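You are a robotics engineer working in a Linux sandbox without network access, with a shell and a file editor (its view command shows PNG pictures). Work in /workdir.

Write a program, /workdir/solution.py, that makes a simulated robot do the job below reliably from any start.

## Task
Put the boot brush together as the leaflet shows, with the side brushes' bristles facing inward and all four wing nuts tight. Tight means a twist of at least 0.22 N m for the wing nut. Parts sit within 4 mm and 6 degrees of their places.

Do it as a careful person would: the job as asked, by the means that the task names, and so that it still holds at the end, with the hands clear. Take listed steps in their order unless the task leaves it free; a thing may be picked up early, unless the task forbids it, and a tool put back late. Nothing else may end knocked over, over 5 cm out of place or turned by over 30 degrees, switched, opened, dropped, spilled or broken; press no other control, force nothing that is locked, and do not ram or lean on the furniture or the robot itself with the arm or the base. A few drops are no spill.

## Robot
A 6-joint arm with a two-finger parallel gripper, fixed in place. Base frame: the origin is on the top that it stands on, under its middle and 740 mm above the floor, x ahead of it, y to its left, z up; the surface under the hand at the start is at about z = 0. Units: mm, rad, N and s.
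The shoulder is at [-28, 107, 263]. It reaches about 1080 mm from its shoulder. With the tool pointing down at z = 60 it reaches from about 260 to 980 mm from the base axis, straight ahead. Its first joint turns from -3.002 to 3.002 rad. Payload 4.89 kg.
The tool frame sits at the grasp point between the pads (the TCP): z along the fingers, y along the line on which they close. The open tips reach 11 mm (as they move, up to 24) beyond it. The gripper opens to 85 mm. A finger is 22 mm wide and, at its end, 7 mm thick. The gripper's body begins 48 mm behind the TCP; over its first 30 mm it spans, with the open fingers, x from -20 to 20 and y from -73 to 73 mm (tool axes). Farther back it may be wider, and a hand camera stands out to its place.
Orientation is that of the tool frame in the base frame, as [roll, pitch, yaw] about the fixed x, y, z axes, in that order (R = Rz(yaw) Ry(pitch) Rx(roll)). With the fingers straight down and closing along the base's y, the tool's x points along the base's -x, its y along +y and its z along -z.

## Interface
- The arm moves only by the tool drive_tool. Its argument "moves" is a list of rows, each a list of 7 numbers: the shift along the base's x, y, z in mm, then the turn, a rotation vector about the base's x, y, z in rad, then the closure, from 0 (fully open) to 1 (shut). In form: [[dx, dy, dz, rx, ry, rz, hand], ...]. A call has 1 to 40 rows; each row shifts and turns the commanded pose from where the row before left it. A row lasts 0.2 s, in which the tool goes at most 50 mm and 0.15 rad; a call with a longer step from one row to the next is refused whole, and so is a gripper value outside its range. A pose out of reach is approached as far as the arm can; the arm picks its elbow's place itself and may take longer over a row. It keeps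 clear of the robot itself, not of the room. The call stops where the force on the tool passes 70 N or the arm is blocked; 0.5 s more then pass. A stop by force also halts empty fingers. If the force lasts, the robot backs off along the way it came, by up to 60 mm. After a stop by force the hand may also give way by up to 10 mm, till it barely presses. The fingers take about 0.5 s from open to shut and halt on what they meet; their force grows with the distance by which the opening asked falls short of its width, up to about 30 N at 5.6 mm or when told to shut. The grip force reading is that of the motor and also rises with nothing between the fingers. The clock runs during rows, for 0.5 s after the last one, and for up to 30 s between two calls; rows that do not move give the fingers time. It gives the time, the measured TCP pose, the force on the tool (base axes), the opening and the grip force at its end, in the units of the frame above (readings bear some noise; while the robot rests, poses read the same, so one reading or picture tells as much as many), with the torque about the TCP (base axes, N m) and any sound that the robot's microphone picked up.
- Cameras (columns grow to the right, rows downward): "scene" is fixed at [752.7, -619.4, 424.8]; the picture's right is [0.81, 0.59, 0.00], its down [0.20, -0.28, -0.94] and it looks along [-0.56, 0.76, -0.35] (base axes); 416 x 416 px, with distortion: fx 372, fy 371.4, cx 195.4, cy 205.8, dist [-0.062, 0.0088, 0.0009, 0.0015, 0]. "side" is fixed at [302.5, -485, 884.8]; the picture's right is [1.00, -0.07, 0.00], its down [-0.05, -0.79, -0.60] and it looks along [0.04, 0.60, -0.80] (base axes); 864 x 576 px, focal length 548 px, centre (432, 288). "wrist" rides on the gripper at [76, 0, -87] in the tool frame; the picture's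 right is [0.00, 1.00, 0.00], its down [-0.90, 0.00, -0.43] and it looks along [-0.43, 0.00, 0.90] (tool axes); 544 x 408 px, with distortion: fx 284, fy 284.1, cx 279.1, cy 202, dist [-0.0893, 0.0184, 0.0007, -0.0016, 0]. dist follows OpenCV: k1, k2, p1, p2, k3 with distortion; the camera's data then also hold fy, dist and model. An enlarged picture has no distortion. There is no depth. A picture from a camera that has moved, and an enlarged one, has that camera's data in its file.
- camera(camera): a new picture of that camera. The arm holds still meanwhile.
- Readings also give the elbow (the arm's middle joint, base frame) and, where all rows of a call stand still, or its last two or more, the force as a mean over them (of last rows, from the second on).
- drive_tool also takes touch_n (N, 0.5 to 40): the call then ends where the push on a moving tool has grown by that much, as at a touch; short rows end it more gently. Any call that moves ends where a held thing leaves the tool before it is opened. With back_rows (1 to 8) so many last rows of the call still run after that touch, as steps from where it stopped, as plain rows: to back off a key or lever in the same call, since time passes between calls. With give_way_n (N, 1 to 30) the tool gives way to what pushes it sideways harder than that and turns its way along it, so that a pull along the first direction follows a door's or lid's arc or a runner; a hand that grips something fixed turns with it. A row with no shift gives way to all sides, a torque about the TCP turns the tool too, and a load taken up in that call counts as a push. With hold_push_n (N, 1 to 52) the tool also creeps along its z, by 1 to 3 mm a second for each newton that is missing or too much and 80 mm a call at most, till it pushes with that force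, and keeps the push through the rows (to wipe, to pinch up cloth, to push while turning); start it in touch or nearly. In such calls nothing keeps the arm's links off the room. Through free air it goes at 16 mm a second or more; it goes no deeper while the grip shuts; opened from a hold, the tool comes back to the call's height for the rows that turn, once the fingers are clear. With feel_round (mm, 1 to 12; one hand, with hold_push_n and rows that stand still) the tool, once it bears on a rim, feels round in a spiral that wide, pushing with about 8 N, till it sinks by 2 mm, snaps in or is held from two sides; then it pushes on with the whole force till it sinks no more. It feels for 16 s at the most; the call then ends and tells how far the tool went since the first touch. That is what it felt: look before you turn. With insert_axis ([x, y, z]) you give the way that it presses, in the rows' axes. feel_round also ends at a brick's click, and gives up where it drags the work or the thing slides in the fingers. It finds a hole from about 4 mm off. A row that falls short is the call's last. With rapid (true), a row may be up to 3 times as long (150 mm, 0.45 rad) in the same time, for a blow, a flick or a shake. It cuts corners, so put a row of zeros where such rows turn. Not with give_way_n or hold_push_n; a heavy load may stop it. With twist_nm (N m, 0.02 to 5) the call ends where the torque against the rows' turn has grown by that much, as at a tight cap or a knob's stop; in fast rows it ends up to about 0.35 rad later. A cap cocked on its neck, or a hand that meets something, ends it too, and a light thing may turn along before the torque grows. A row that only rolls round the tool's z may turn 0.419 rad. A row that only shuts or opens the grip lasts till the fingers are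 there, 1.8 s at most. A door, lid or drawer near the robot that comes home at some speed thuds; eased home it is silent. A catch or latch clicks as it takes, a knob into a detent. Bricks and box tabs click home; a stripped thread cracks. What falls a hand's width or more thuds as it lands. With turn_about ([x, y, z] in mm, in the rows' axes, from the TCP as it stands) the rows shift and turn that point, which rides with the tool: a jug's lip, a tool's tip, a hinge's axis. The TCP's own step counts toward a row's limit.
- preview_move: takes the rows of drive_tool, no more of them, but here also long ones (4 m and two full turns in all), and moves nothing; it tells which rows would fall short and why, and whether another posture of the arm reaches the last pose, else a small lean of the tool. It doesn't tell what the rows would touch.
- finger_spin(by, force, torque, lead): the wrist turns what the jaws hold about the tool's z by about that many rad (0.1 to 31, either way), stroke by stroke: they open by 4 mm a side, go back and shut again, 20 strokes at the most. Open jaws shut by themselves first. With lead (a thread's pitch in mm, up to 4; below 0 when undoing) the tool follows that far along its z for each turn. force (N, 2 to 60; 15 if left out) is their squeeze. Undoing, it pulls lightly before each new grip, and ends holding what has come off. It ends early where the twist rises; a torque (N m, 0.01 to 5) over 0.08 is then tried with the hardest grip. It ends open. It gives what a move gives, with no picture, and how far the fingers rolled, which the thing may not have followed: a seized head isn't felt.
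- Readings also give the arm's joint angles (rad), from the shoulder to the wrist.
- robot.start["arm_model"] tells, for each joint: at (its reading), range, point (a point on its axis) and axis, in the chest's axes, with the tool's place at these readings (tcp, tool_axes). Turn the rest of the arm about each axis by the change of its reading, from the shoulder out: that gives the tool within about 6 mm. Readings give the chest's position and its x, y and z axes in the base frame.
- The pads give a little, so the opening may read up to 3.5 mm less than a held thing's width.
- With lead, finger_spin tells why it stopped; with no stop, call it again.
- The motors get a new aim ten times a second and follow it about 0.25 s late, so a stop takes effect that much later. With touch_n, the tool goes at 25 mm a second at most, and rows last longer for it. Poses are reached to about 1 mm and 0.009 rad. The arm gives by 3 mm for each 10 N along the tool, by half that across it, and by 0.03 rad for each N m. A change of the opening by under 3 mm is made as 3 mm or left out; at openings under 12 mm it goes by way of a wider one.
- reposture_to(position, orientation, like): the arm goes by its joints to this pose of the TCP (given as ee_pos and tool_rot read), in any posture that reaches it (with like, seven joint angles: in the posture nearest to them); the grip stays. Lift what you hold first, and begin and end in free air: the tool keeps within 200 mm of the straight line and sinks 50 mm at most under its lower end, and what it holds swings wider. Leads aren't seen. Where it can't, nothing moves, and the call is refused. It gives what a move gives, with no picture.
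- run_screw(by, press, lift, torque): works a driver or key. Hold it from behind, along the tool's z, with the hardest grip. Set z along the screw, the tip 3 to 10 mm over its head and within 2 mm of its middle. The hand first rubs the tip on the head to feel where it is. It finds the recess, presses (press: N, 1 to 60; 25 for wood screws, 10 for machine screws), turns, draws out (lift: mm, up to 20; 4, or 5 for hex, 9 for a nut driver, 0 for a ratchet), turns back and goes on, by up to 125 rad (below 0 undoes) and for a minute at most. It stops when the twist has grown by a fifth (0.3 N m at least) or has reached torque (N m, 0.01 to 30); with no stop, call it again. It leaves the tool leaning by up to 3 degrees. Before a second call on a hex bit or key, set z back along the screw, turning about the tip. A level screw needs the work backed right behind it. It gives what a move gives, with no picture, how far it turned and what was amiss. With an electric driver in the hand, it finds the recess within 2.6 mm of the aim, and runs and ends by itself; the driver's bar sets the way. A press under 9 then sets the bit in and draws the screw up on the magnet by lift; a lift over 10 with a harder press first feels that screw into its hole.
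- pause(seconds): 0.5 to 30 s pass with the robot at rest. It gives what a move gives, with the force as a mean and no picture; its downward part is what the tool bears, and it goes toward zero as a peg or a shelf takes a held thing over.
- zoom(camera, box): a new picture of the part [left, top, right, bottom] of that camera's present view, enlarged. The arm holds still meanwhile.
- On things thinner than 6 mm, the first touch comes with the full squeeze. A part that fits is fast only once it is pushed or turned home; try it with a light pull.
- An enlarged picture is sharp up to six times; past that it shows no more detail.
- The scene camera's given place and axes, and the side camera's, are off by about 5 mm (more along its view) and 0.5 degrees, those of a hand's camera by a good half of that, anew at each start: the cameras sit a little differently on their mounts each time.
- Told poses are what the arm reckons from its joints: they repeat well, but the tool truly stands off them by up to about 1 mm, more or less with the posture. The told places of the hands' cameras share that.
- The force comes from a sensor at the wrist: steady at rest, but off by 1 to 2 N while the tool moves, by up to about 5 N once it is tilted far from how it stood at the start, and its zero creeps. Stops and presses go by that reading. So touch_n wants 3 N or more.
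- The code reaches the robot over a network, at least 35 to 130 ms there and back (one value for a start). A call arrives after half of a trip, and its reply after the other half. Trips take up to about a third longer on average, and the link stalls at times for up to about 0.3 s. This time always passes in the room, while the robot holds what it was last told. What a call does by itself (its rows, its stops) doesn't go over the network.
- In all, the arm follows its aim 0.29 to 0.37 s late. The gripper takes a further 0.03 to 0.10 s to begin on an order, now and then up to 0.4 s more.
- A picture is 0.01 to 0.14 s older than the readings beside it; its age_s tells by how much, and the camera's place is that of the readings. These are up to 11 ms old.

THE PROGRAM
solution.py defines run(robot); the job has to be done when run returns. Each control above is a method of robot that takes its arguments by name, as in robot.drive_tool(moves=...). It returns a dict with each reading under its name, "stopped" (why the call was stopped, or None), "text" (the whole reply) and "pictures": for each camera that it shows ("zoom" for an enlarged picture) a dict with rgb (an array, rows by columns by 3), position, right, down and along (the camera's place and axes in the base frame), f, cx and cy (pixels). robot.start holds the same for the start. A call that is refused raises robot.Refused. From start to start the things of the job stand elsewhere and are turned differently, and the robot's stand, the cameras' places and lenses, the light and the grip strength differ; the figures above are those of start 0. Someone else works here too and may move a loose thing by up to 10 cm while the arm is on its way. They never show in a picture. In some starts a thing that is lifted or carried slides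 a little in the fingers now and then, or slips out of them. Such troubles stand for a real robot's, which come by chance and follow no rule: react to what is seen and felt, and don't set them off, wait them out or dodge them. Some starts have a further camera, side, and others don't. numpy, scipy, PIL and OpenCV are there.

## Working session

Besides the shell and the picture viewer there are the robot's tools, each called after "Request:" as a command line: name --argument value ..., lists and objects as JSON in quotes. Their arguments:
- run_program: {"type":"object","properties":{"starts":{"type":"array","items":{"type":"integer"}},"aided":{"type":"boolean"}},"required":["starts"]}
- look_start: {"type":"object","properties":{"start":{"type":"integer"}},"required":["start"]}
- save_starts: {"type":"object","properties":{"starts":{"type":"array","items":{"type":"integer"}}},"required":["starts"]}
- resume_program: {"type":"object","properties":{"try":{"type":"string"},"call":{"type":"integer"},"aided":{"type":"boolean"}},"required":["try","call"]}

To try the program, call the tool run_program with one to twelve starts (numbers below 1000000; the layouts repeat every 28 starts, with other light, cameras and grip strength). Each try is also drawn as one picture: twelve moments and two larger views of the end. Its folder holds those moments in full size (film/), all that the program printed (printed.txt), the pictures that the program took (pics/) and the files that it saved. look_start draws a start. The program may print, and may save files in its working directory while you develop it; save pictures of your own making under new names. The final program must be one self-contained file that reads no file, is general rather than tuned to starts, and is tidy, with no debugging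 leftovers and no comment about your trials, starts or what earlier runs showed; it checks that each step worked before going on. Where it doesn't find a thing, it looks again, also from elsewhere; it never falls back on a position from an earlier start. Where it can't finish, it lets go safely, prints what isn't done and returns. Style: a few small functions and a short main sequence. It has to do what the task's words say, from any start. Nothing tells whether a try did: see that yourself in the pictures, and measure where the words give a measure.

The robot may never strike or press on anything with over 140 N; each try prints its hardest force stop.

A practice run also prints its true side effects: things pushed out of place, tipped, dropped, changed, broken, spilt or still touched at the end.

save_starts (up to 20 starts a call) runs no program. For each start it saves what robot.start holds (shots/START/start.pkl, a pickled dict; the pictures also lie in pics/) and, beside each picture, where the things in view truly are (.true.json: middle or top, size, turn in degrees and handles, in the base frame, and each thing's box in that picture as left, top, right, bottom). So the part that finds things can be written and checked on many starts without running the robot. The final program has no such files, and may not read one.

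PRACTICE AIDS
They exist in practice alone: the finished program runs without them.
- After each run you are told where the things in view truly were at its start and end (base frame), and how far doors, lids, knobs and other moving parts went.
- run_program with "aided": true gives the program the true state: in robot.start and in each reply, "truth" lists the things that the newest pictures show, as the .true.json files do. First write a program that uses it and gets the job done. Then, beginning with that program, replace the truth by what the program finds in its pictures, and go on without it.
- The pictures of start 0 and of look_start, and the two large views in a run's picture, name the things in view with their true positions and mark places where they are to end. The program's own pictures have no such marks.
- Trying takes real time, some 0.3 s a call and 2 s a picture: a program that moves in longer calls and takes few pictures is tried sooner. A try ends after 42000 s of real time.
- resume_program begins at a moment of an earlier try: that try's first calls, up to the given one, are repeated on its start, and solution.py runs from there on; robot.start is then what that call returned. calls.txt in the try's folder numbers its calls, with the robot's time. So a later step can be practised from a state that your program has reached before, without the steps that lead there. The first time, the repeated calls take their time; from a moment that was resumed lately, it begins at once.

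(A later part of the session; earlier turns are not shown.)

```bash
cd /workdir; cat src/s3_vision.py src/s4_arm.py
```

```text
from s2_models import *
# ---------------------------------------------------------------- vision

class View:
    """A picture of the hand camera. `mount` corrects the camera's told pose."""

    def __init__(self, picture, tool, gap, mount):
        self.picture, self.tool = picture, tool
        self.told = np.eye(4)
        self.told[:3] = np.c_[picture["right"], picture["down"], picture["along"], picture["position"]]
        self.camera = self.told @ mount
        self.image = cv2.GaussianBlur(picture["rgb"].astype(np.float32), (0, 0), 0.7)
        self.hand = [faces(tool @ block) - [0, 0, 0, 2] for block in hand_boxes(gap)[:-1]]

    @property
    def eye(self):
        return self.camera[:3, 3]

    def project(self, points):
        lens, local = self.picture, apply(inv(self.camera), points)
        x, y = (np.clip(local[..., k] / np.maximum(local[..., 2], 1), -1.5, 1.5) for k in (0, 1))
        k1, k2, p1, p2, _ = lens.get("dist", np.zeros(5))
        r2 = x * x + y * y
        gain = 1 + k1 * r2 + k2 * r2 * r2
        x, y = x * gain + 2 * p1 * x * y + p2 * (r2 + 2 * x * x), y * gain + p1 * (r2 + 2 * y * y) + 2 * p2 * x * y
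        return np.stack([lens["cx"] + lens["f"] * x, lens["cy"] + lens.get("fy", lens["f"]) * y], -1) - 0.5

    def shows(self, points, solids=()):
        pixels = self.project(points)
        inside = ((pixels > 3) & (pixels < np.array(self.image.shape[1::-1]) - 4)).all(-1)
        inside[inside] = ~hidden(points[inside], self.eye, [*self.hand, *solids])
        return inside

    def sample(self, pixels):
        return cv2.remap(self.image, pixels.astype(np.float32), None, cv2.INTER_LINEAR, borderMode=cv2.BORDER_REPLICATE)


def hidden(points, eye, solids):
    covered = np.zeros(len(points), bool)
    for planes in solids:
        outside = points @ planes[:, :3].T + planes[:, 3] + 0.3
        rate = (eye - points) @ planes[:, :3].T + 1e-9
        enters, leaves = np.where(rate < 0, -outside / rate, 0), np.where(rate > 0, -outside / rate, 1)
        covered |= np.maximum(enters.max(1), 0) < np.minimum(leaves.min(1), 1)
    return covered


def solids_of(parts):
    return [planes @ inv(part.pose) for part in parts for planes in part.shape.solids]


def facing_edges(shape, eye):
    edges = shape.edges
    first, second = (((eye - edges[:, :3]) * edges[:, k:k + 3]).sum(1) > 0 for k in (6, 9))
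    edges = edges[np.where(edges[:, 12] > 0, first != second, first | second)]
    return edges[~hidden(edges[:, :3], eye, shape.solids)]


def match_edges(view, shape, pose, reach, solids):
    """Pairs each visible model edge point with the clearest picture edge within `reach` mm across it."""
    edges = facing_edges(shape, apply(inv(pose), view.eye))
    points = apply(pose, edges[:, :3])
    pixels = view.project(points)
    along = view.project(points + 0.5 * edges[:, 3:6] @ pose[:3, :3].T) - pixels
    scale = view.picture["f"] / norm(points - view.eye, axis=1)
    keep = view.shows(points, solids) & (norm(along, axis=1) > 0.15 * scale)
    if not keep.any():
        return None
    edges, pixels, along, scale = edges[keep], pixels[keep], unit(along[keep]), scale[keep]
    across = along[:, ::-1] * [1, -1]
    span = max(1.5, reach * np.median(scale))
    offsets = np.arange(-np.ceil(span) - 1, np.ceil(span) + 1.1, 0.5)
    aside = (along * np.clip(scale / 4, 0.7, 2)[:, None])[:, None]
    lanes = [view.sample(pixels[:, None] + offsets[:, None] * across[:, None] + k * aside) for k in (-1, 0, 1)]
    profile = sum(lanes) / 3
    level = profile.mean((1, 2))[:, None] + 25
    slope = norm(profile[:, 3:] - profile[:, :-3], axis=2) / level
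    clutter = norm(lanes[2] - lanes[0], axis=2)[:, 3:-2] / level
    before, peak, after, offsets = slope[:, :-2], slope[:, 1:-1], slope[:, 2:], offsets[1:-4] + 0.75
    clear = np.maximum(peak - 0.7 * clutter, 0)
    strength = clear ** 2 / (clear ** 2 + 0.06 ** 2) * (peak >= before) * (peak > after)
    best = np.arange(len(edges)), (strength * peak ** 0.3 * np.exp(-(offsets / span) ** 2)).argmax(1)
    between = np.clip((before - after) / np.minimum(before - 2 * peak + after, -1e-9), -1, 1)[best] / 4
    return SimpleNamespace(view=view, points=edges[:, :3], across=across, scale=scale, weight=edges[:, 13],
                           target=pixels + (offsets[best[1]] + between)[:, None] * across, strength=strength[best])


def fit(views, shape, guess, spread, reach=4.0, others=(), pivot=None, mount=None):
    """Moves the shape onto the edges in the views; given a mount, corrects that as well.

    `spread` tells how far it may shift along and turn about the axes of the pivot, or else its own.
    Returns the pose, the share of edges that were found, and the mount.
    """
    pivot = guess if pivot is None else pivot
    spread = np.array(spread if mount is None else [*spread, 3, 3, 3, 0.006, 0.006, 0.006], float)
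    change, solids = np.zeros(len(spread)), solids_of(others)

    def posed(change):
        for view in views if mount is not None else ():
            view.camera = view.told @ mount @ nudge(change[6:])
        return pivot @ nudge(change[:6]) @ inv(pivot) @ guess

    def misfit(change):
        pose = posed(change)
        return np.concatenate([((m.view.project(apply(pose, m.points)) - m.target) * m.across).sum(1) / m.scale
                               for m in matches])

    for reach in np.geomspace(reach, 0.5, 4 + int(2 * np.log(reach))):
        matches = [m for view in views if (m := match_edges(view, shape, posed(change), reach, solids))]
        if sum(len(m.points) for m in matches) < 12:
            return SimpleNamespace(pose=guess, quality=0.0, mount=mount)
        weight, strength, scale = (np.concatenate([vars(m)[key] for m in matches]) for key in ("weight", "strength", "scale"))
        noise, error = np.hypot(0.12, 0.4 / scale), misfit(change)
        slopes = np.stack([(misfit(change + probe) - error) / 1e-4 for probe in np.eye(len(spread)) * 1e-4], 1)
        step = np.zeros(len(spread))
        for _ in range(6):
            trust = weight * strength / (1 + ((error + slopes @ step) / np.maximum(reach / 2, 2 * noise)) ** 2) ** 2
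            pull = slopes.T * trust / (4 * noise) ** 2
            step = np.linalg.solve(pull @ slopes + np.diag(spread ** -2), -pull @ error - change / spread ** 2)
        change = change + step
    quality = np.average(strength * np.exp(-((error + slopes @ step) / (3 * noise)) ** 2), weights=weight)
    return SimpleNamespace(pose=posed(change), quality=quality, mount=None if mount is None else mount @ nudge(change[6:]))


class EdgeMap:
    """What several views show of an area, seen from straight above at a range of heights."""

    def __init__(self, views, area, size, cell=2.0):
        self.views, self.area, self.cell, self.layers = views, area, cell, {}
        self.x, self.y = np.meshgrid(*(np.arange(-length / 2, length / 2, cell) for length in size))

    def layer(self, height):
        """Edge directions at this height, as doubled angles in complex numbers."""
        if height not in self.layers:
            grid, total, weights = apply(self.area, np.dstack([self.x, self.y, 0 * self.x + height])), 0, 0
            for view in self.views:
                shown = view.shows(grid[::4, ::4].reshape(-1, 3)).reshape(grid[::4, ::4, 0].shape).astype(np.float32)
                weight = cv2.resize(cv2.erode(shown, None), self.x.shape[::-1]) * unit(view.eye - grid)[..., 2] ** 6
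                down, right = np.gradient(np.log(view.sample(view.project(grid)) + 25), axis=(0, 1))
                doubled = ((right + 1j * down) ** 2).sum(2)
                total, weights = total + weight * doubled / (abs(doubled) + 0.05 ** 2), weights + weight
            self.layers[height] = total / (weights + 0.03)
        return self.layers[height]

    def candidates(self, shape, rest):
        """Poses, best first, at which both halves of the shape's upper outline find edges."""
        edges = facing_edges(shape, apply(inv(rest), [0, 0, 1e5]))
        points, tangents = apply(rest, edges[:, :3]), edges[:, 3:6] @ rest[:3, :3].T
        level = 3 * np.bincount((points[:, 2] / 3 + 0.5).astype(int)).argmax()
        keep = (abs(points[:, 2] - level) < 10) & (abs(tangents[:, 2]) < 0.8)
        spots, normals = ((v[:, 0] + 1j * v[:, 1])[keep] for v in (points / self.cell, 1j * unit(tangents[:, :2])))
        upper = spots.imag > spots.imag.mean()
        layers = np.array([self.layer(level + rise) for rise in (-9, -6, -3, 0, 3)])
        field, half = np.take_along_axis(layers, abs(layers).argmax(0)[None], 0)[0], int(abs(spots).max()) + 2
        field = np.pad(np.dstack([field.real, field.imag]).astype(np.float32), ((half, half), (half, half), (0, 0)))
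        field = cv2.GaussianBlur(field, (0, 0), 0.6)

        def score(yaw, chosen):
            turned, template = spots[chosen] * np.exp(1j * yaw) + half * (1 + 1j), np.zeros((2 * half + 1,) * 2, complex)
            np.add.at(template, (turned.imag.round().astype(int), turned.real.round().astype(int)),
                      (normals[chosen] * np.exp(1j * yaw)) ** 2 / len(turned))
            return cv2.matchTemplate(field, np.dstack([template.real, template.imag]).astype(np.float32), cv2.TM_CCORR)

        yaws = np.arange(0, 2 * pi if tilt(rest) else pi, min(0.15, 1.6 / half))
        scores = np.array([np.minimum(score(yaw, upper), score(yaw, ~upper)) for yaw in yaws])
        best, which = scores.max(0), scores.argmax(0)
        peaks = map(tuple, np.argwhere((best == cv2.dilate(best, np.ones((9, 9)))) & (best > 0.2)))
        return [self.area @ frame(self.x[at], self.y[at], 0, yaws[which[at]]) @ rest
                for at in sorted(peaks, key=lambda at: -best[at])]
from s3_vision import *
# ---------------------------------------------------------------- the arm

SHOULDER = np.array([60.0, 0.0, 263.0])
ROBOT_BODY = np.array([box((-120, 152), (-210, 135), (0, 100)), box((-5, 125), (-65, 65), (0, 330))])
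NORMAL, FLIPPED = 1, -1


class Setback(Exception):
    """A step did not work; a fresh attempt may."""


def arm_state(tool, posture):
    """The six joint angles for this tool pose, and a frame at the wrist whose x leads to the fourth joint."""
    axis = tool[:3, 2]
    wrist = tool[:3, 3] - 242 * axis - SHOULDER
    swing = np.arctan2(wrist[1], wrist[0]) - np.arcsin(min(1, 134 / norm(wrist[:2])))
    ahead, left, up = frame(yaw=swing)[:3, :3].T
    link = posture * unit(np.cross(left, axis))
    out, rise = (wrist + 100 * link) @ ahead, (wrist + 100 * link) @ up
    span = np.clip(np.hypot(out, rise), 40, 816.9)
    elbow = np.arccos((span ** 2 - 425 ** 2 - 392 ** 2) / (2 * 425 * 392))
    lift = np.arctan2(out, rise) - np.arccos((425 ** 2 + span ** 2 - 392 ** 2) / (2 * 425 * span))
    bend = (lift + elbow - np.arctan2(link @ up, -link @ ahead) + 1.4) % (2 * pi) - 1.4
    roll = np.arctan2(np.cross(link, tool[:3, 0]) @ axis, link @ tool[:3, 0])
    joint = np.eye(4)
    joint[:3] = np.c_[link, left, np.cross(link, left), wrist + SHOULDER]
    return np.array([swing, lift, elbow, bend, posture * np.arccos(axis @ left), roll]), joint


def in_reach(tool, posture):
    (swing, lift, elbow, bend, wrist, roll), joint = arm_state(tool, posture)
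    meets_pole = swing > 0.55 and lift < -0.22
    return (abs(swing) < 2.9 and -1 < lift < 1.9 and 0.3 < elbow < 2.75 and -1.13 < bend < 4.7 and 0.25 < abs(wrist) < 2.9
            and abs(roll) < 3.02 and norm((joint[:3, 3] - SHOULDER)[:2]) > 150 and not meets_pole)


def wrist_boxes(tool, posture):
    return np.array([tool @ box((-42, 42), (-42, 42), (-290, -170)),
                     arm_state(tool, posture)[1] @ box((55, 145), (-180, 50), (-45, 45))])


def straight(start, end, stride=40.0):
    step = step_between(start, end)
    count = int(max(norm(step[:3]) / stride, norm(step[3:]) / 0.13)) + 1
    return [stepped(start, step * k / count) for k in range(1, count + 1)]


def arc(start, end, posture, inward):
    """A swing about the first joint, drawn inward on its way, that turns the last joint within its range."""
    change = arm_state(end, posture)[0] - arm_state(start, posture)[0]
    spin = change[0] - change[5]
    rest = step_between(start, frame(yaw=-spin) @ end)[3:]
    first, last = (np.array([np.arctan2(y, x), np.hypot(x, y), z]) for x, y, z in (p[:3, 3] - SHOULDER for p in (start, end)))
    length = norm((last - first) * [max(first[1], last[1]), 1, 1]) + pi * abs(inward)
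    count, path = int(max(length / 40, (abs(spin) + norm(rest)) / 0.13)) + 1, []
    for share in np.arange(1, count + 1) / count:
        angle, radius, height = first + (last - first) * share - [0, inward * np.sin(pi * share), 0]
        path.append(frame(yaw=spin * share) @ nudge([0, 0, 0, *rest * share]) @ start)
        path[-1][:3, 3] = SHOULDER + [radius * np.cos(angle), radius * np.sin(angle), height]
    return path


class Arm:
    """The robot's controls in terms of poses. `aim` is the commanded pose, `pose` the measured one."""

    def __init__(self, robot):
        self.robot, self.opening = robot, 85.0
        self.read(robot.start)
        self.aim = self.pose

    def read(self, reply):
        self.pose = frame(*reply["ee_pos"], *reply["tool_rot"][::-1])
        self.posture = NORMAL if reply["joint angles"][5] > 0 else FLIPPED
        self.gap, self.twist, self.stopped = reply["finger_gap"], reply["wrist_torque"][2], reply["stopped"]
        return reply

    def rows(self, path):
        closure = float(np.clip(1 - self.opening / 85, 0, 1))
        return [[*step_between(start, end).tolist(), closure] for start, end in zip([self.aim, *path], path)]

    def can_follow(self, path):
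        path = path[::-(len(path) // 40 + 1)][::-1]
        return "every row is in reach" in self.robot.preview_move(moves=self.rows(path))["text"]

    def follow(self, path, **stops):
        """Drives along the path; tells whether it came to the end."""
        for begin in range(0, len(path), 40):
            piece = path[begin:begin + 40]
            reply = self.read(self.robot.drive_tool(moves=self.rows(piece), **stops))
            self.aim = piece[-1]
            if self.stopped or "out of reach" in reply["text"]:
                self.aim = self.pose
                return False
        return True

    def run(self, path, **stops):
        if not self.follow(path, **stops):
            raise Setback(f"a move ended early ({self.stopped or 'out of reach'})")

    def move(self, goal, **stops):
        self.run(straight(self.aim, goal), **stops)

    def feel(self, goal, force):
        """Moves slowly toward the goal; tells whether it met something on the way."""
        return not self.follow(straight(self.aim, goal, 4.0), touch_n=force)

    def settle(self, goal, lever=20.0, within=0.4):
        """Corrects the aim until the measured pose is true to the goal at `lever` mm from the TCP."""
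        self.move(goal)
        for _ in range(6):
            error = step_between(self.pose, goal)
            if norm(error[:2]) + lever * max(0, abs(error[5]) - 0.003) < within and abs(error[2]) < 1:
                return
            self.move(stepped(self.aim, 0.7 * error))

    def grip(self, opening):
        self.opening = opening
        self.follow([self.aim])
        return self.gap

    def roll(self, angle, sink=0.0, stride=0.4, **stops):
        """Turns the tool about its own z, clockwise from above, while it sinks; tells whether it came to the end."""
        count = int(abs(angle) / stride) + 1
        return self.follow([self.aim @ frame(z=sink * k / count, yaw=angle * k / count) for k in range(1, count + 1)], **stops)

    def flip(self):
        angles = np.insert(arm_state(self.aim, -self.posture)[0], 2, 0)
        self.read(self.robot.reposture_to(position=self.aim[:3, 3].tolist(), like=angles.tolist(),
                                          orientation=Rotation.from_matrix(self.aim[:3, :3]).as_euler("xyz").tolist()))
```

```bash
cd /workdir; cat src/s5_bench.py src/s6_handling.py
```

```text
from s4_arm import *
# ---------------------------------------------------------------- knowing the bench and moving over it

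HAND_MARGINS = np.array([0, 0, 0, 0, 2, 2, 3, 3, 4, 4, 10, 10])


class Part:
    def __init__(self, shape, pose):
        self.shape, self.pose = shape, pose

    @property
    def boxes(self):
        return self.pose @ self.shape.boxes

    @property
    def middle(self):
        return corners(self.boxes).mean(0)

    @property
    def bottom(self):
        return apply(self.pose, self.shape.hull)[:, 2].min()

    @property
    def rest(self):
        return max(self.shape.rests, key=lambda rest: rest.pose[2, :3] @ self.pose[2, :3])


class Bench:
    """Where everything is believed to be, and the looks and moves that keep clear of it."""

    def __init__(self, robot):
        self.arm, self.mount = Arm(robot), np.eye(4)
        self.plate = self.leaflet = self.held = None
        self.loose, self.fitted = [], []
        self.lens = self.look()

    def things(self, without=None):
        return [part for part in (self.plate, self.leaflet, *self.fitted, *self.loose) if part not in (None, without)]

    def obstacles(self, without=None):
        floor = [box((-900, 1200), (-1200, 1200), (-50, -1.5))]
        if self.plate:
            floor.append(self.plate.pose @ box((-385, 385), (-195, 115), (-BOARD_TOP, -1.5)))
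        if not self.leaflet:
            floor.append(box((-900, 1200), (-1200, 1200), (0, 150)))
        return np.concatenate([floor, *(part.boxes for part in self.things(without))])

    def room(self, tool, gap, posture, obstacles):
        """How far hand and wrist stay from the obstacles and the robot's body, beyond their own margins."""
        boxes = np.concatenate([tool @ hand_boxes(gap), wrist_boxes(tool, posture)])
        return min((clearance(boxes, obstacles) - HAND_MARGINS).min(), clearance(boxes, ROBOT_BODY).min() - 8)

    def is_open_air(self, tool, posture, obstacles):
        if self.room(tool, self.arm.opening, posture, obstacles) < 10:
            return False
        held = self.held
        return not held or clearance(tool @ inv(held.grasp) @ held.shape.boxes, np.r_[obstacles, ROBOT_BODY]).min() > 12

    def route(self, goal):
        """Up, across and down to the goal, as low as is clear; None if there is no such way."""
        arm, obstacles = self.arm, self.obstacles(self.held)
        radial = unit((arm.aim[:3, 3] - SHOULDER)[:2])
        for outward, inward, height in product((0, 80, -60), (0, 60, 130, -80), (110, 150, 180, 210, 250, 300, 380)):
            up, over = (raised(pose, max(0, height - pose[2, 3])) for pose in (frame(*outward * radial) @ arm.aim, goal))
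            rise, across = straight(arm.aim, up), arc(up, over, arm.posture, inward)
            if (all(in_reach(pose, arm.posture) for pose in across[::-1])
                    and all(self.is_open_air(pose, arm.posture, obstacles) for pose in (rise[0 if outward else -1:] + across)[::-1])
                    and arm.can_follow(path := rise + across + straight(over, goal))):
                return path
        return None

    def go(self, goal):
        """Travels to the goal; tells whether there was a way."""
        if path := self.route(goal):
            self.arm.run(path)
        return bool(path)

    def adopt(self, posture):
        """Changes the wrist's posture, in free air well away from the leaflet; tells whether that worked."""
        x, y = (self.plate.pose[:3, 3] - SHOULDER)[:2]
        beside = frame(*SHOULDER[:2], yaw=max(np.arctan2(y, x) - 0.8, -0.8))
        if posture != self.arm.posture and any(self.go(beside @ frame(340, 0, 250, yaw) @ DOWN) for yaw in (pi / 2, -pi / 2)):
            self.arm.flip()
        return posture == self.arm.posture

    def move_plate(self, pose):
        pose = frame(*pose[:2, 3], BOARD_TOP, heading_of(pose))
        for part in self.fitted:
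            part.pose = pose @ inv(self.plate.pose) @ part.pose
        self.plate.pose = pose

    def look(self, at=None, zoom=1):
        """A picture of the hand camera, if need be enlarged around a point."""
        arm = self.arm
        if zoom == 1:
            return View(arm.robot.camera(camera="wrist")["pictures"]["wrist"], arm.pose, arm.gap, self.mount)
        size = np.array(self.lens.image.shape[1::-1])
        middle = self.lens.project(apply(self.lens.tool @ inv(arm.pose), at))
        corner = np.clip(middle - size / zoom / 2, 0, size - size / zoom)
        reply = arm.robot.zoom(camera="wrist", box=np.r_[corner, corner + size / zoom].astype(int).tolist())
        return View(reply["pictures"]["zoom"], arm.pose, arm.gap, self.mount)

    def view_from_above(self, point, away, heading, period=pi):
        """Brings the camera over a point, as near to the heading and as straight above as the arm allows."""
        choices = sorted(product(np.arange(-4, 4) * pi / 4, (0.18, 0, 0.35, -0.2, 0.55, -0.4)),
                         key=lambda c: abs(np.sin(c[0] * pi / period)) + 2.5 * abs(c[1] - 0.18))
        goals = [frame(*point, heading + turn, lean) @ frame(x=60 - 0.18 * away, z=away) @ DOWN for turn, lean in choices]
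        for posture in (self.arm.posture, -self.arm.posture):
            obstacles = self.obstacles()
            usable = (goal for goal in goals if in_reach(goal, posture) and self.is_open_air(goal, posture, obstacles))
            if any(self.adopt(posture) and self.go(goal) for goal in islice(usable, 6)):
                return
        raise Setback("there is no place to look from")


def find_plate(bench):
    """Finds the plate from high up, then fits it and the hand camera's mount to views from all sides."""
    arm = bench.arm
    arm.move(raised(arm.aim, max(0, 380 - arm.aim[2, 3])))
    for turn in (0.2, -0.4, 0.8, -1.0, 1.4):
        arm.run(arc(arm.aim, frame(yaw=turn) @ frame(410, 0, 460, 0, 0.3) @ DOWN, arm.posture, 0))
        views = [bench.look()]
        found = EdgeMap(views, frame(yaw=turn) @ frame(400, 0, BOARD_TOP + 3), (560, 900)).candidates(PLATE, np.eye(4))
        fits = [fit(views, PLATE, pose @ frame(z=-3, yaw=yaw), (10, 10, 3, 0.01, 0.01, 0.1), 8)
                for pose in found[:3] for yaw in (0, pi)]
        if fits and (best := max(fits, key=lambda f: f.quality)).quality > 0.55:
            break
    else:
        raise Setback("the plate is not to be seen")
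    bench.plate = Part(PLATE, frame(*best.pose[:2, 3], BOARD_TOP, heading_of(best.pose)))
    return views


def heading_of(pose):
    return np.arctan2(pose[1, 0], pose[0, 0])


def find_leaflet(bench, views):
    guesses = [bench.plate.pose @ frame(x, y, -BOARD_TOP) for x in range(-140, 200, 20) for y in (226, 242)]
    best = max((fit(views, LEAFLET, guess, (20, 15, 1, 0.001, 0.001, 0.06), 12) for guess in guesses), key=lambda f: f.quality)
    if best.quality < 0.5:
        best.pose = bench.plate.pose @ frame(0, 225, -BOARD_TOP) @ np.diag([2.0, 1, 1, 1])
    bench.leaflet = Part(LEAFLET, best.pose)


def calibrate(bench, views):
    plate = bench.plate
    for turn, x in ((pi / 2, 0), (0, -40), (-pi / 2, 0), (pi, 40)):
        bench.view_from_above(apply(plate.pose, [x, 0, 0]), 240, heading_of(plate.pose) + turn, 2 * pi)
        views = [*views, bench.look()]
    result = fit(views, PLATE, plate.pose, (8, 8, 0.3, 0.001, 0.001, 0.02), 9, mount=bench.mount)
    if result.quality < 0.55:
        raise Setback("the plate does not match its pictures")
    plate.pose, bench.mount, bench.lens = result.pose, result.mount, views[-1]


def with_bristles_seen(views, pose):
    """Of a side brush's pose and its half turn, the one that has the black bristles on its +y side."""
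    def brightness(pose):
        points = apply(pose, list(product(range(-54, 55, 6), range(16, 33, 4), [38])))
        return np.median(np.concatenate([view.sample(view.project(points)[None])[0].sum(1)[view.shows(points)] for view in views]))
    return min((pose, pose @ frame(yaw=pi)), key=brightness)


def fit_loose(views, shape, guess, others=(), reach=7.0):
    """Fits a part that rests as level as guessed, unless the pictures clearly show it tilted."""
    pivot = frame(*Part(shape, guess).middle)
    level = fit(views, shape, guess, (10, 10, 6, 0.002, 0.002, 0.2), reach, others, pivot)
    tilted = fit(views, shape, level.pose, (10, 10, 6, 0.15, 0.15, 0.2), reach, others, pivot)
    best = tilted if tilted.quality > level.quality + 0.06 else level
    return best.quality, Part(shape, best.pose)


def survey(bench):
    """Looks over the whole table and lists the loose parts."""
    plate, views = bench.plate.pose, []
    for x, y in ((-290, 90), (-290, -70), (-290, -230), (0, -150), (0, 30), (290, 90), (290, -70), (290, -230), (270, -360)):
        bench.view_from_above(apply(plate, [x, y, 20]), 290, heading_of(plate) + pi / 2)
        views.append(bench.look())
    edge_map, found = EdgeMap(views, plate @ frame(0, -100), (960, 720)), []
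    for shape in KINDS:
        for rest in shape.rests if shape.count > sum(part.shape is shape for part in bench.fitted) else ():
            for guess in edge_map.candidates(shape, rest.pose)[:shape.count + 10]:
                found.append(fit_loose(views, shape, with_bristles_seen(views, guess) if shape is SIDE else guess))
    bench.loose = []
    for quality, part in sorted(found, key=lambda item: -item[0]):
        wanted = part.shape.count > sum(other.shape is part.shape for other in bench.things())
        taken = np.concatenate([other.boxes for other in bench.things()])
        if wanted and quality > (0.4 if part.shape is NUT else 0.62) and clearance(part.boxes, taken).min() > -5:
            bench.loose.append(part)
    return views
from s5_bench import *
# ---------------------------------------------------------------- picking up and putting down

def inspect(bench, part):
    """Measures a loose part in two close views; a wing nut may have rolled and is searched for around its place."""
    shape, views, heading = part.shape, [], heading_of(part.pose)
    for sign in (-1, 1):
        if shape is NUT:
            bench.view_from_above(part.middle + apply(frame(yaw=heading), [0, sign * 70, 0]), 120, heading)
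            views.append(bench.look(part.middle, 3))
        else:
            bench.view_from_above(part.middle + apply(frame(yaw=heading), [sign * 40, sign * 20, 0]), 150, heading + pi / 2)
            views.append(bench.look())
    guesses, others = [part.pose], bench.things(part)
    if shape is NUT:
        edge_map = EdgeMap(views, frame(*part.middle[:2], part.bottom + 3), (100, 100), 1.0)
        guesses += [raised(guess, -3) for rest in shape.rests for guess in edge_map.candidates(shape, rest.pose)[:3]]
    taken = np.concatenate([other.boxes for other in others])
    quality, found = max((fit_loose(views, shape, guess, others, 4) for guess in guesses),
                         key=lambda item: item[0] - (clearance(item[1].boxes, taken).min() < -8))
    if quality < (0.45 if shape is NUT else 0.55):
        raise Setback(f"the {shape.name} is no longer where it was")
    part.pose = with_bristles_seen(views, found.pose) if shape is SIDE else found.pose


def grasps_of(shape, rests, leans):
    """Tool poses in the frame of a part that rests in such a way, each with the width gripped, best first."""
    grasps, offsets = [], np.arange(-5, 6) / 7 if shape.hole else [0]
    for rest in rests:
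        for offset, turn, lean, tip in product(offsets, (0, pi), leans, rest.tips):
            tips = frame(offset * shape.hole, 0, tip + 11 * abs(np.sin(lean)), turn, lean)
            cost = abs(offset) + 1.5 * abs(lean) + (tip - rest.tips[0]) / 30 + rest.width / 100
            grasps.append((cost, inv(rest.pose) @ tips @ frame(z=fingertip(rest.width)) @ DOWN, rest.width))
    return [(grasp, width) for _, grasp, width in sorted(grasps, key=lambda item: item[0])]


def way_in(tool, rise):
    """The tool pose from which the open fingers come down onto a thing, square to their closing line."""
    closing = tool[:3, 1]
    return frame(*rise * unit([0, 0, 1] - closing[2] * closing)) @ tool


def approach(bench, part, grasps, targets, most_roll=pi):
    """Chooses a grasp and a target at which the hand fits, and brings it near; returns the target or None."""
    arm, obstacles = bench.arm, bench.obstacles(part)
    for (play, least), posture in product(((8, 1.5), (5, 0.5), (3, -0.5)), (arm.posture, -arm.posture)):
        def usable(tool, gaps, least):
            return (all(in_reach(way_in(tool, rise), posture) for rise in (0, 60, max(60, 150 - tool[2, 3])))
                    and all(bench.room(way_in(tool, rise), gap, posture, obstacles) > least
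                            for rise, gap in zip((0, 0, 25, 50), gaps[:1] + gaps[1:] * 3)))

        def first_target(grasp, width):
            return next((target for target in targets if arm_state(target @ grasp, posture)[0][5] < most_roll
                         and usable(target @ grasp, (width, width + 4), 0)), None)

        plans = ((grasp, width, first_target(grasp, width)) for grasp, width in grasps
                 if usable(part.pose @ grasp, (width, width + 2 * play), least))
        for grasp, width, target in islice((plan for plan in plans if plan[2] is not None), 5):
            if not bench.adopt(posture):
                break
            arm.grip(width + 2 * play)
            pick, place = part.pose @ grasp, target @ grasp
            up, over = (raised(tool, max(0, 150 - tool[2, 3])) for tool in (pick, place))
            route = bench.route(way_in(pick, 50))
            if route and arm.can_follow([*route, pick, up, *arc(up, over, posture, 0), *straight(over, place)]):
                arm.run(route)
                part.grasp, part.width = grasp, width
                return target
    return None


def pick_up(bench, part, slack=3.0, deeper=0.0):
    """From the pose above it: a last look, then feels down, grips and lifts."""
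    arm, shape = bench.arm, part.shape
    view = bench.look(part.middle, 3 if shape is NUT else 1)
    result = fit([view], shape, part.pose, (1.5, 1.5, 0.01, 0.002, 0.002, 0.03), 2.5, bench.things(part), frame(*part.middle))
    if result.quality < (0.4 if shape is NUT else 0.5):
        raise Setback(f"the {shape.name} has moved")
    part.pose = result.pose
    tool = part.pose @ part.grasp
    arm.settle(way_in(tool, 45), within=0.8)
    if arm.feel(raised(tool, -deeper), 5):
        if distance(arm.pose, tool) > 3:
            raise Setback(f"the fingers met something beside the {shape.name}")
        tool = raised(tool, arm.pose[2, 3] + 0.6 - tool[2, 3])
    arm.settle(tool, within=0.6)
    if abs(arm.grip(0) - part.width) > slack or arm.gap < 2:
        raise Setback(f"the fingers missed the {shape.name}")
    part.grasp = part.grasp @ nudge(step_between(np.eye(4), inv(part.pose @ part.grasp) @ arm.pose) * [1, 0, 1, 0, 1, 0])
    bench.held, part.width = part, arm.gap
    arm.move(way_in(tool, 50))


def let_go(bench):
    arm, part = bench.arm, bench.held
    part.pose, bench.held = arm.pose @ inv(part.grasp), None
    arm.grip(part.width + 5)
    arm.feel(way_in(arm.aim, 25), 15)
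    arm.move(way_in(arm.aim, 35))


def set_down(bench, target):
    arm, tool = bench.arm, target @ bench.held.grasp
    if not bench.go(raised(tool, 45)):
        raise Setback("there is no clear way to a free place")
    arm.move(raised(tool, 10))
    arm.feel(raised(tool, -12), 4)
    arm.move(raised(arm.aim, 2 * abs(tool[2, 1])))
    let_go(bench)


def free_places(bench, part, turn):
    """Poses on the board, nearest first, at which the part, so turned, is well apart from the others."""
    others, pose = np.concatenate([other.boxes for other in bench.things(part)]), raised(part.shape.grounded(turn), 2)
    spots = [bench.plate.pose @ frame(x, y) for x in range(-320, 321, 40) for y in (-155, -100, -45, 10, 60)]
    spots = [spot for spot in spots if 300 < norm((spot[:3, 3] - SHOULDER)[:2]) < 600]
    poses = [spot @ frame(yaw=yaw * pi / 4) @ pose for spot in sorted(spots, key=lambda spot: distance(spot, part.pose)) for yaw in range(8)]
    return [pose for pose in poses if clearance(pose @ part.shape.boxes, others).min() > 45]


def wing_tip_grasps(nut):
    """Grasps on the wing tips of a lying nut, and how it is turned once the hand has leaned over with it."""
    top, wings = nut.pose[:3, 2], nut.pose[:3, 0]
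    level = frame(*apply(nut.pose, [0, 0, 16]), np.arctan2(top[1], top[0]))
    roll = 0.4 * wings[2] * np.sign(wings @ level[:3, 1])
    hold, depth = level @ frame(roll=roll), level[2, 3] - nut.bottom - 32 * abs(roll) - 1
    grasps = [inv(nut.pose) @ hold @ frame(corner, 0, -depth, pitch=lean) @ frame(-11, 0, fingertip(41), pi) @ DOWN
              for lean, corner in ((0.2, 4.5), (0, 12), (0.35, 3))]
    return [(grasp, 41) for grasp in grasps], frame(pitch=-1.15) @ inv(hold) @ nut.pose


def rearrange(bench, part):
    """Takes a part to a free place, turning it toward upright if the hand has room; tells whether that worked."""
    shape, rest, ways = part.shape, part.rest, []
    if shape is NUT and rest is not shape.rests[0]:
        ways.append((*wing_tip_grasps(part), 3.0))
    if rest.tip_over:
        ways.append((grasps_of(shape, [rest], (0,)), frame(roll=rest.tip_over) @ rest.pose, 0.0))
    rests = [shape.resting(frame(yaw=k * pi / 8) @ rest.pose, (1.5,)) for k in range(8)] if shape is NUT else [rest]
    ways.append((grasps_of(shape, rests, (0, 0.3, -0.3, 0.6, -0.6, 0.9, -0.9)), rest.pose, 0.0))
    for grasps, turn, deeper in ways:
        if (target := approach(bench, part, grasps, free_places(bench, part, turn))) is not None:
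            pick_up(bench, part, 30 if shape is NUT else 7, deeper)
            set_down(bench, target)
            part.pose = shape.grounded(part.pose)
            part.pose = frame(*Part(shape, target).middle[:2], BOARD_TOP) @ part.pose
            return True
    return False


def take(bench, shape, seats, grasps, most_roll=pi):
    """Picks up the handiest part of this kind so that it can go to one of the seats; returns that seat."""
    targets = [bench.plate.pose @ seat for seat in seats]
    parts = [part for part in bench.loose if part.shape is shape]
    for part in sorted(parts, key=lambda part: (part.rest is not shape.rests[0], distance(part.pose, targets[0]))):
        for _ in range(5):
            inspect(bench, part)
            if part.rest is shape.rests[0] and (target := approach(bench, part, grasps, targets, most_roll)) is not None:
                pick_up(bench, part)
                return inv(bench.plate.pose) @ target
            if not rearrange(bench, part):
                break
    raise Setback(f"no {shape.name} can be taken")
```

```bash
cd /workdir; cat src/s7_fitting.py src/s8_main.py; cat dev/hook.py dev/off.py dev/build.py dev/mkstate.py dev/lg.sh
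```

```text
from s6_handling import *
# ---------------------------------------------------------------- putting the parts on

NUT_SEAT = 109.0
LEAD = 1.25 / (2 * pi)
TIGHT = 0.45
HUB_GRASPS = grasps_of(NUT, NUT.rests[:1], (0,))


def measure_hold(bench, view):
    """Finds how the held part sits in the fingers."""
    part = bench.held
    if abs(bench.arm.gap - part.width) > 3:
        raise Setback(f"the {part.shape.name} has slipped")
    pads, spread = view.tool @ frame(z=15), (5, 1.5, 1, 0.01, 0.04, 0.1 if part.shape is NUT else 0.02)
    result = max((fit([view], part.shape, view.tool @ inv(part.grasp), np.multiply(spread, wider), reach, pivot=pads)
                  for wider, reach in ((1, 3), (3, 10))), key=lambda f: f.quality)
    if result.quality < (0.4 if part.shape is NUT else 0.5):
        raise Setback(f"the {part.shape.name} has slid in the fingers")
    part.pose, part.grasp = result.pose, inv(result.pose) @ view.tool


def measure_plate(bench, views):
    """Follows the plate, which the work on it may have shifted."""
    others = [part for part in (bench.held, *bench.fitted) if part]
    result = max((fit(views, PLATE, bench.plate.pose, (shift, shift, 0.2, 0.0005, 0.0005, shift / 300), 1.7 * shift, others)
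                  for shift in (1.5, 4, 8)), key=lambda f: f.quality)
    if result.quality < 0.4:
        raise Setback("the plate has moved")
    bench.move_plate(result.pose)


def line_up(bench, seat):
    """Holds the part beside its studs, to see both in one picture."""
    for aside in sorted((-45, 45), key=lambda y: norm(apply(seat, [0, y, 0])[:2] - [0, -40])):
        beside = bench.plate.pose @ raised(seat, STUD_TOP + 18 - seat[2, 3]) @ frame(y=aside)
        if bench.go(beside @ bench.held.grasp):
            view = bench.look()
            measure_hold(bench, view)
            return measure_plate(bench, [view])
    raise Setback("there is no clear way to the studs")


def slide_on(bench, seat):
    """Lowers the held bar over its two studs or pins; tells whether it came down to its seat."""
    arm, bar = bench.arm, bench.held
    hole = apply(seat, [bar.shape.hole, 0, 0])
    entry = min(PINS, key=lambda pin: norm(pin[:2] - hole[:2]))[2] - seat[2, 3]

    def tool(height, x=0.0, y=0.0, twist=0.0):
        return bench.plate.pose @ seat @ frame(x, y, height, twist / bar.shape.hole) @ bar.grasp

    arm.move(tool(STUD_TOP + 18 - seat[2, 3]))
    arm.move(tool(entry + 18))
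    for search in [(0, 0, 0), (1.3, 0, 0), (-1.3, 0, 0), (0, 1.3, 0), (0, -1.3, 0), (0, 0, 1.3), (0, 0, -1.3)]:
        arm.settle(tool(entry + 3, *search), bar.shape.hole)
        if not arm.feel(raised(arm.aim, -10), 12):
            for force, within in ((10, 2), (20, min(12, entry - 6))):
                arm.feel(raised(arm.aim, tool(-5)[2, 3] - arm.aim[2, 3]), force)
                if arm.pose[2, 3] < tool(within)[2, 3]:
                    return True
            break
    arm.feel(raised(arm.aim, tool(entry + 18)[2, 3] - arm.aim[2, 3]), 25)
    return False


def confirm(bench, part, seat, view):
    """Counts the part as fitted if the view shows it on its seat."""
    target = bench.plate.pose @ seat
    result = fit([view], part.shape, target, (1, 1, 3, 0.01, 0.03, 0.02), 3, bench.fitted)
    if result.quality < 0.45 or distance(result.pose, target) > 3.5:
        raise Setback(f"the {part.shape.name} is not on its seat")
    part.pose = target
    bench.loose.remove(part)
    bench.fitted.append(part)


def shows_hole(shape, grasp):
    x, _, z = max(apply(inv(grasp), [[x, 0, shape.height] for x in (-shape.hole, shape.hole)]), key=lambda p: p[0])
    return 30 < x < 71 + 0.14 * (z + 87)


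def fit_bar(bench, shape, seats):
    grasps = [grasp for grasp in grasps_of(shape, shape.rests[:1], (0, 0.2, 0.4, 0.6)) if shows_hole(shape, grasp[0])]
    seat = take(bench, shape, seats, grasps)
    bar = bench.held
    for _ in range(3):
        line_up(bench, seat)
        if slide_on(bench, seat):
            let_go(bench)
            return confirm(bench, bar, seat, bench.look())
    raise Setback(f"the {shape.name} does not go onto its studs")


def measure_stud(bench, seat, view):
    top = bench.plate.pose @ frame(*seat[:2, 3], STUD_TOP)
    result = fit([view], STUD, top, (1.5, 1.5, 0.01, 0.001, 0.001, 0.001), 1.5, [bench.held])
    if result.quality > 0.4:
        bench.move_plate(result.pose @ inv(top) @ bench.plate.pose)


def start_thread(bench, seat):
    """Sets the held nut on its stud and turns it; returns its pose if the thread then holds against a pull."""
    arm, nut, entry = bench.arm, bench.held, STUD_TOP - NUT_SEAT

    def tool(height, turn=0.0):
        return bench.plate.pose @ seat @ frame(z=height, yaw=-turn) @ nut.grasp

    arm.settle(tool(entry + 24), 0, 0.8)
    view = bench.look(apply(bench.plate.pose @ seat, [0, 0, entry + 18]), 4)
    measure_hold(bench, view)
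    measure_stud(bench, seat, view)
    arm.settle(tool(entry + 3), 0, 0.35)
    arm.feel(raised(arm.aim, -9), 5)
    height = arm.pose[2, 3] - tool(0)[2, 3] - 0.7
    arm.follow([tool(height - LEAD * turn, turn) for turn in np.linspace(0, 1.25 * pi, 30)], twist_nm=0.25)
    pose = arm.pose @ inv(nut.grasp)
    if arm.feel(raised(arm.aim, 5), 5):
        return pose
    arm.move(raised(arm.aim, 20))
    return None


def tighten(bench, pose):
    """Runs a nut down in half turns with the pads on its hub, where their edges bear on the wings."""
    arm = bench.arm
    arm.grip(46)
    arm.move(raised(arm.aim, 0))
    arm.roll(-pi)
    start, height = pose @ frame(yaw=pi) @ HUB_GRASPS[0][0], pose[2, 3] - BOARD_TOP - NUT_SEAT
    if abs(step_between(start, arm.aim)[5]) > pi / 2:
        start = pose @ HUB_GRASPS[0][0]
    for _ in range(16):
        arm.settle(start, 0, 0.9)
        if abs(arm.grip(0) - 17) > 4:
            raise Setback("the fingers missed the wing nut's hub")
        sink = np.clip(height, 0, LEAD * pi)
        if not arm.roll(pi, sink, 0.4 if height > 2 else 0.25, twist_nm=0.18):
            break
        height, start = height - sink, raised(start, -sink)
        arm.grip(46)
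        arm.roll(-pi)
    twists = []
    while len(twists) < 24 and (len(twists) < 2 or min(twists[-2:]) < TIGHT):
        arm.roll(0.07, stride=0.04)
        twists.append(arm.twist)
    pose = arm.pose @ frame(yaw=-0.42) @ inv(HUB_GRASPS[0][0])
    arm.roll(-0.1)
    arm.grip(46)
    arm.move(raised(arm.aim, 30))
    if min(twists[-2:]) < TIGHT:
        raise Setback("the wing nut does not come tight")
    return pose


def fit_nut(bench, shape, seats):
    seat = take(bench, shape, seats, HUB_GRASPS, -2.38)
    nut = bench.held
    for _ in range(4):
        line_up(bench, seat)
        if (pose := start_thread(bench, seat)) is not None:
            break
    else:
        raise Setback("the thread does not catch")
    bench.held = None
    pose = tighten(bench, frame(*(bench.plate.pose @ seat)[:2, 3], pose[2, 3], heading_of(pose)))
    seat = frame(*seat[:3, 3], heading_of(inv(bench.plate.pose) @ pose))
    confirm(bench, nut, seat, bench.look(apply(bench.plate.pose @ seat, [0, 0, 10]), 3))
from s7_fitting import *
# ---------------------------------------------------------------- the job

def seats_at(x, y, z, yaw=0.0, ways=2):
    return [frame(x, y, z, yaw + 2 * pi * k / ways) for k in range(ways)]


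STEPS = [*((fit_bar, SOLE, seats_at(0, y, PLATE_TOP)) for y in (15, 63, -33)),
         *((fit_bar, RAIL, seats_at(x, 15, 22, pi / 2)) for x in (-105, 105)),
         *((fit_bar, SIDE, seats_at(x, 15, 52, np.sign(x) * pi / 2, 1)) for x in (-105, 105)),
         *((fit_bar, TOP, seats_at(x, 15, 97, pi / 2)) for x in (-105, 105)),
         *((fit_nut, NUT, seats_at(x, y, NUT_SEAT, ways=12)) for x, y in STUDS),
         (fit_bar, SCRAPER, seats_at(0, -72.5, PLATE_TOP))]


def free_hand(bench):
    """Puts back what the hand still holds and takes it up out of the way."""
    arm = bench.arm
    if bench.held and arm.gap > 2:
        part = bench.held
        arm.feel(raised(arm.aim, max(0, 185 - arm.aim[2, 3])), 25)
        obstacles = bench.obstacles(part)
        for target in free_places(bench, part, part.rest.pose):
            tool = target @ part.grasp
            if in_reach(tool, arm.posture) and bench.room(tool, part.width + 5, arm.posture, obstacles) > 0 and bench.route(raised(tool, 45)):
                set_down(bench, target)
                break
    bench.held = None
    arm.grip(min(85, arm.gap + 5))
    arm.feel(way_in(arm.aim, max(0, 170 - arm.aim[2, 3])), 20)


def run(robot):
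    bench = Bench(robot)
    views = find_plate(bench)
    calibrate(bench, views)
    find_leaflet(bench, views + survey(bench))
    for step, shape, seats in STEPS:
        for attempt in range(4):
            try:
                step(bench, shape, seats)
                break
            except Setback as trouble:
                print(f"{shape.name}: {trouble}")
                free_hand(bench)
                survey(bench)
        else:
            return print("not done")
    free_hand(bench)
    print("done")
import pickle, time as _time, traceback as _tb, sys as _sys
LOG=open('log.txt','w'); SHOTS=[]; TRUTH={}; STATE={}
np.set_printoptions(suppress=True,precision=2,linewidth=200)
def log(*a): print('%6.1f'%STATE.get('clock',0),*a,file=LOG,flush=True)
def caller(n=3):
    return '/'.join(f.name for f in _tb.extract_stack()[::-1] if f.name not in('caller','call','_fit','follow','run','_run','<module>','move','<listcomp>','<genexpr>','_init','_si','feel'))[:60].split('/main')[0]
class Spy:
    def __init__(s,r): s.r=r; s.start=r.start; s.Refused=r.Refused; s.n=0
    def __getattr__(s,name):
        def call(**kw):
            s.n+=1; out=getattr(s.r,name)(**kw); STATE['clock']=out.get('clock',STATE.get('clock',0)); STATE['last']=out
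            for t in out.get('truth') or []: TRUTH[(t['name'],tuple(np.round(np.array(t['centre'])/8)))]=t
            if name=='preview_move':
                if 'every row' not in out['text'] and STATE.get('clock')!=STATE.get('pv'): STATE['pv']=STATE.get('clock'); log('#%d preview'%s.n,out['text'][:150].replace('\n',' '))
            elif name not in('camera','zoom'):
                STATE['q']=out['joint angles']
                if STATE.get('quiet'): pass
                elif len(kw)>1 or 'tighten' in caller()[:12] and len(kw['moves'])==2 or out['stopped'] or 'out of reach' in out['text'] or STATE.get('verbose'):
                    log('#%d'%s.n,name,{k:v for k,v in kw.items() if k not in('moves','like','position','orientation')},'->',(out['stopped'] or '')[:48],out['ee_pos'],'F',out['wrist_force'],'M',out['wrist_torque'],'gap',out['finger_gap'],out.get('sound') or '',caller())
            return out
        return call
_vinit=View.__init__
def _init(self,picture,tool,gap,mount):
    _vinit(self,picture,tool,gap,mount); self.id=len(SHOTS)
    p=dict(picture); p['rgb']=cv2.imencode('.jpg',p['rgb'][...,::-1],[1,96])[1]
    SHOTS.append(dict(tag=caller(),pic=p,pose=tool,gap=gap,mount=mount,clock=STATE.get('clock'),truth=STATE['last'].get('truth'),fits=[]))
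View.__init__=_init
_fit0=fit
def _fit(views,shape,guess,*a,**k):
    r=_fit0(views,shape,guess,*a,**k); c=caller()
    if c.split('/')[0] not in('survey','find_plate','find_leaflet','detect','fit_loose'):
        log('fit',shape.name,[v.id for v in views],'q %.2f'%r.quality,'d',step_between(np.eye(4),inv(guess)@r.pose)*[1,1,1,57.3,57.3,57.3],c.split('/')[:2])
        for v in views: SHOTS[v.id]['fits'].append((shape.name,r.pose,guess))
    return r
fit=_fit
_sinit=Setback.__init__
def _si(self,*a): log('SETBACK',*a,caller()); _sinit(self,*a)
Setback.__init__=_si
_survey=survey
def survey(b,*a):
    r=_survey(b,*a); P=b.plate.pose
    log('SURVEY',' '.join(pstr(b,p) for p in b.loose))
    return r
def pstr(b,p):
    P=inv(b.plate.pose); return '%s(%d,%d,%.1f|%d|%d)'%(p.shape.name[:4],*apply(P,p.middle)[:2].round(),p.bottom-9,np.degrees(heading_of(P@p.pose)),np.degrees(tilt(p.pose)))
_inspect=inspect
def inspect(b,part):
    n=len(SHOTS); _inspect(b,part); log('INSPECT',pstr(b,part),'shots',n)
    for x in SHOTS[n:]: x['fits'].append((part.shape.name,part.pose,part.pose))
_confirm=confirm
def confirm(b,part,*a):
    r=_confirm(b,part,*a); log('FITTED',part.shape.name,'call',b.arm.robot.n,'real %.0f'%(_time.time()-STATE['t0']))
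    pickle.dump(dict(plate=b.plate.pose,mount=b.mount,leaflet=b.leaflet.pose,loose=[(p.shape.name,p.pose) for p in b.loose],fitted=[(p.shape.name,p.pose) for p in b.fitted]),open('state%d.pkl'%len(b.fitted),'wb'))
    return r
_run=globals().get('run')
def run(robot):
    t0=STATE['t0']=_time.time()
    try: (globals().get('experiment') or _run)(Spy(robot))
    except Exception as e: log(_tb.format_exc()); print('CRASH',repr(e)[:100])
    finally:
        pickle.dump(SHOTS,open('shots.pkl','wb')); print('real %.0f s, cpu %.0f s, sim %.0f s, %d pictures'%(_time.time()-t0,_time.process_time(),STATE.get('clock',0),len(SHOTS)))
import sys,time; sys.path.insert(0,'/workdir/src')
from tru import things
src=open('/workdir/solution.py').read()
exec(src[:src.index('import pickle, time as _time')] if 'import pickle, time as _time' in src else src)
np.set_printoptions(suppress=True,precision=1,linewidth=200)
class Fake:
    Refused=RuntimeError
    def __init__(s): s.pose=frame(400,100,300)@DOWN; s.post=1; s.gap=85; s.start=s.reply(); s.flips=0; s.rows=0
    def reply(s): return dict(ee_pos=s.pose[:3,3].tolist(),tool_rot=Rotation.from_matrix(s.pose[:3,:3]).as_euler('xyz').tolist(),finger_gap=s.gap,wrist_torque=[0,0,0],stopped=None,text='',**{'joint angles':[0]*5+[s.post,0]})
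    def drive_tool(s,moves,**k):
        for m in moves:
            assert norm(m[:3])<=50 and norm(m[3:6])<=.419,m
            s.pose=stepped(s.pose,np.array(m[:6])); s.gap=85*(1-m[6]); s.rows+=1
        return s.reply()
    def preview_move(s,moves):
        p=s.pose; ok=True
        for m in moves: p=stepped(p,np.array(m[:6])); ok&=bool(in_reach(p,s.post))
        return dict(text='every row is in reach' if ok else 'no')
    def reposture_to(s,**k): s.post*=-1; s.flips+=1; return s.reply()
Bench.look=lambda s,*a:None
K={k.name:k for k in KINDS}
def bench_for(st,seed=0):
    rng=np.random.default_rng(seed+st); T=things(st); b=Bench(Fake())
    P=[t for t in T if 'plate' in t['name']]
    opts=[(329,230,-45),(395,-70,-90),(470,88,-45),(364,194,-45)]
    if P: x,y,a=*P[0]['centre'][:2],P[0]['yaw']
    else: x,y,a=min(opts,key=lambda o:min(norm(apply(frame(o[0],o[1],0,np.radians(o[2])),[0,-148,0])[:2]-t['centre'][:2]) for t in T if 'sole' in t['name']))
    b.plate=Part(PLATE,frame(x,y,9,np.radians(a)))
    L=[t for t in T if 'leaflet' in t['name']]
    b.leaflet=Part(LEAFLET,frame(*L[0]['centre'][:2],0,np.radians(L[0]['yaw'])) if L else b.plate.pose@frame(20,234,-9))
    for t in T:
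        if t['name'] not in K: continue
        sh=K[t['name']]; z=9 if t['centre'][2]>12 else 0
        rest=sh.rests[1+rng.integers(2)] if sh is NUT and t['tilt']>45 else sh.rests[0]
        b.loose.append(Part(sh,frame(*t['centre'][:2],z,np.radians(t['yaw']))@rest.pose))
    return b
def pstr(b,p):
    P=inv(b.plate.pose); return '%s(%d,%d|%d|%d)'%(p.shape.name[:4],*apply(P,p.middle)[:2].round(),np.degrees(heading_of(P@p.pose)),np.degrees(tilt(p.pose)))
EV=[]
def inspect(b,part):
    h=heading_of(part.pose)
    for sign in (-1,1):
        if part.shape is NUT: b.view_from_above(part.middle+apply(frame(yaw=h),[0,sign*70,0]),120,h)
        else: b.view_from_above(part.middle+apply(frame(yaw=h),[sign*40,sign*20,0]),150,h+pi/2)
def pick_up(b,part,*a,**k):
    tool=part.pose@part.grasp; b.arm.move(tool); b.arm.grip(part.width); b.held=part; b.arm.move(way_in(tool,50)); part.before=pstr(b,part); part.lean=tilt(tool@DOWN); part.tool=tool
_sd=set_down
def set_down(b,target):
    part=b.held; _sd(b,target)
    r=max(part.shape.rests,key=lambda r:r.pose[2,:3]@target[2,:3]+(.3 if r is part.shape.rests[0] else 0))
    part.pose=frame(*target[:2,3],9,heading_of(target))@r.pose
    EV.append('%s l%.1f>%s'%(part.before,part.lean,pstr(b,part)))
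def job(st,seed=0):
    b=bench_for(st,seed); EV.clear(); t=time.time()
    for step,shape,seats in STEPS:
        try:
            seat=take(b,shape,seats,HUB_GRASPS,-2.38) if shape is NUT else take(b,shape,seats,[g for g in grasps_of(shape,shape.rests[:1],(0,.2,.4,.6)) if shows_hole(shape,g[0])])
            part=b.held
            if part.lean>.25: EV.append('%s lean %.1f'%(part.before,part.lean))
            for aside in sorted((-45,45),key=lambda y:norm(apply(seat,[0,y,0])[:2]-[0,-40])):
                if b.go(b.plate.pose@raised(seat,STUD_TOP+18-seat[2,3])@frame(y=aside)@part.grasp): break
            else: raise Setback('no line up')
            b.arm.move(b.plate.pose@seat@part.grasp); let_go(b)
        except Setback as e:
            EV.append('FAIL %s: %s'%(e,[pstr(b,p) for p in b.loose if p.shape is shape])); b.held=None
            part=[p for p in b.loose if p.shape is shape][0]; seat=seats[0]; b.arm.move(raised(b.arm.aim,60))
        part.pose=b.plate.pose@seat; b.loose.remove(part); b.fitted.append(part)
    print(st,'%.0fs'%(time.time()-t),'flips',b.arm.robot.flips,'; '.join(EV),flush=True)
if __name__=='__main__':
    for st in map(int,sys.argv[1:]): job(st)
import sys,glob,re
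parts=[re.sub(r'^from s\d_\w+ import \*\n','',open(f).read()) for f in sorted(glob.glob('/workdir/src/s?_*.py'))]
src='\n\n'.join(parts)
for extra in sys.argv[1:]: src+='\n\n'+open('/workdir/dev/'+extra+'.py').read()
open('/workdir/solution.py','w').write(src)
print(len(src.splitlines()),'lines')
import pickle,sys,base64
d=open(sys.argv[1],'rb').read()
open('/workdir/dev/state.py','w').write('''import base64
def restore(robot):
    d=pickle.loads(base64.b64decode(%r)); b=Bench(robot); b.mount=d['mount']; b.lens=b.look(); K={k.name:k for k in KINDS}
    b.plate=Part(PLATE,d['plate']); b.leaflet=Part(LEAFLET,d['leaflet']); b.arm.opening=b.arm.gap
    b.loose=[Part(K[n],p) for n,p in d['loose']]; b.fitted=[Part(K[n],p) for n,p in d['fitted']]
    return b
'''%base64.b64encode(d))
#!/bin/bash
sed 's/stopped in row/row/; s/: the force on the tool changed//; s/drive_tool//; s/, /,/g; s/  */ /g; s/\/experiment.*//; s/\/_run_code.*//; s/touch_n/t/; s/'"'"'//g' $1/log.txt | cut -c1-${2:-170}
```

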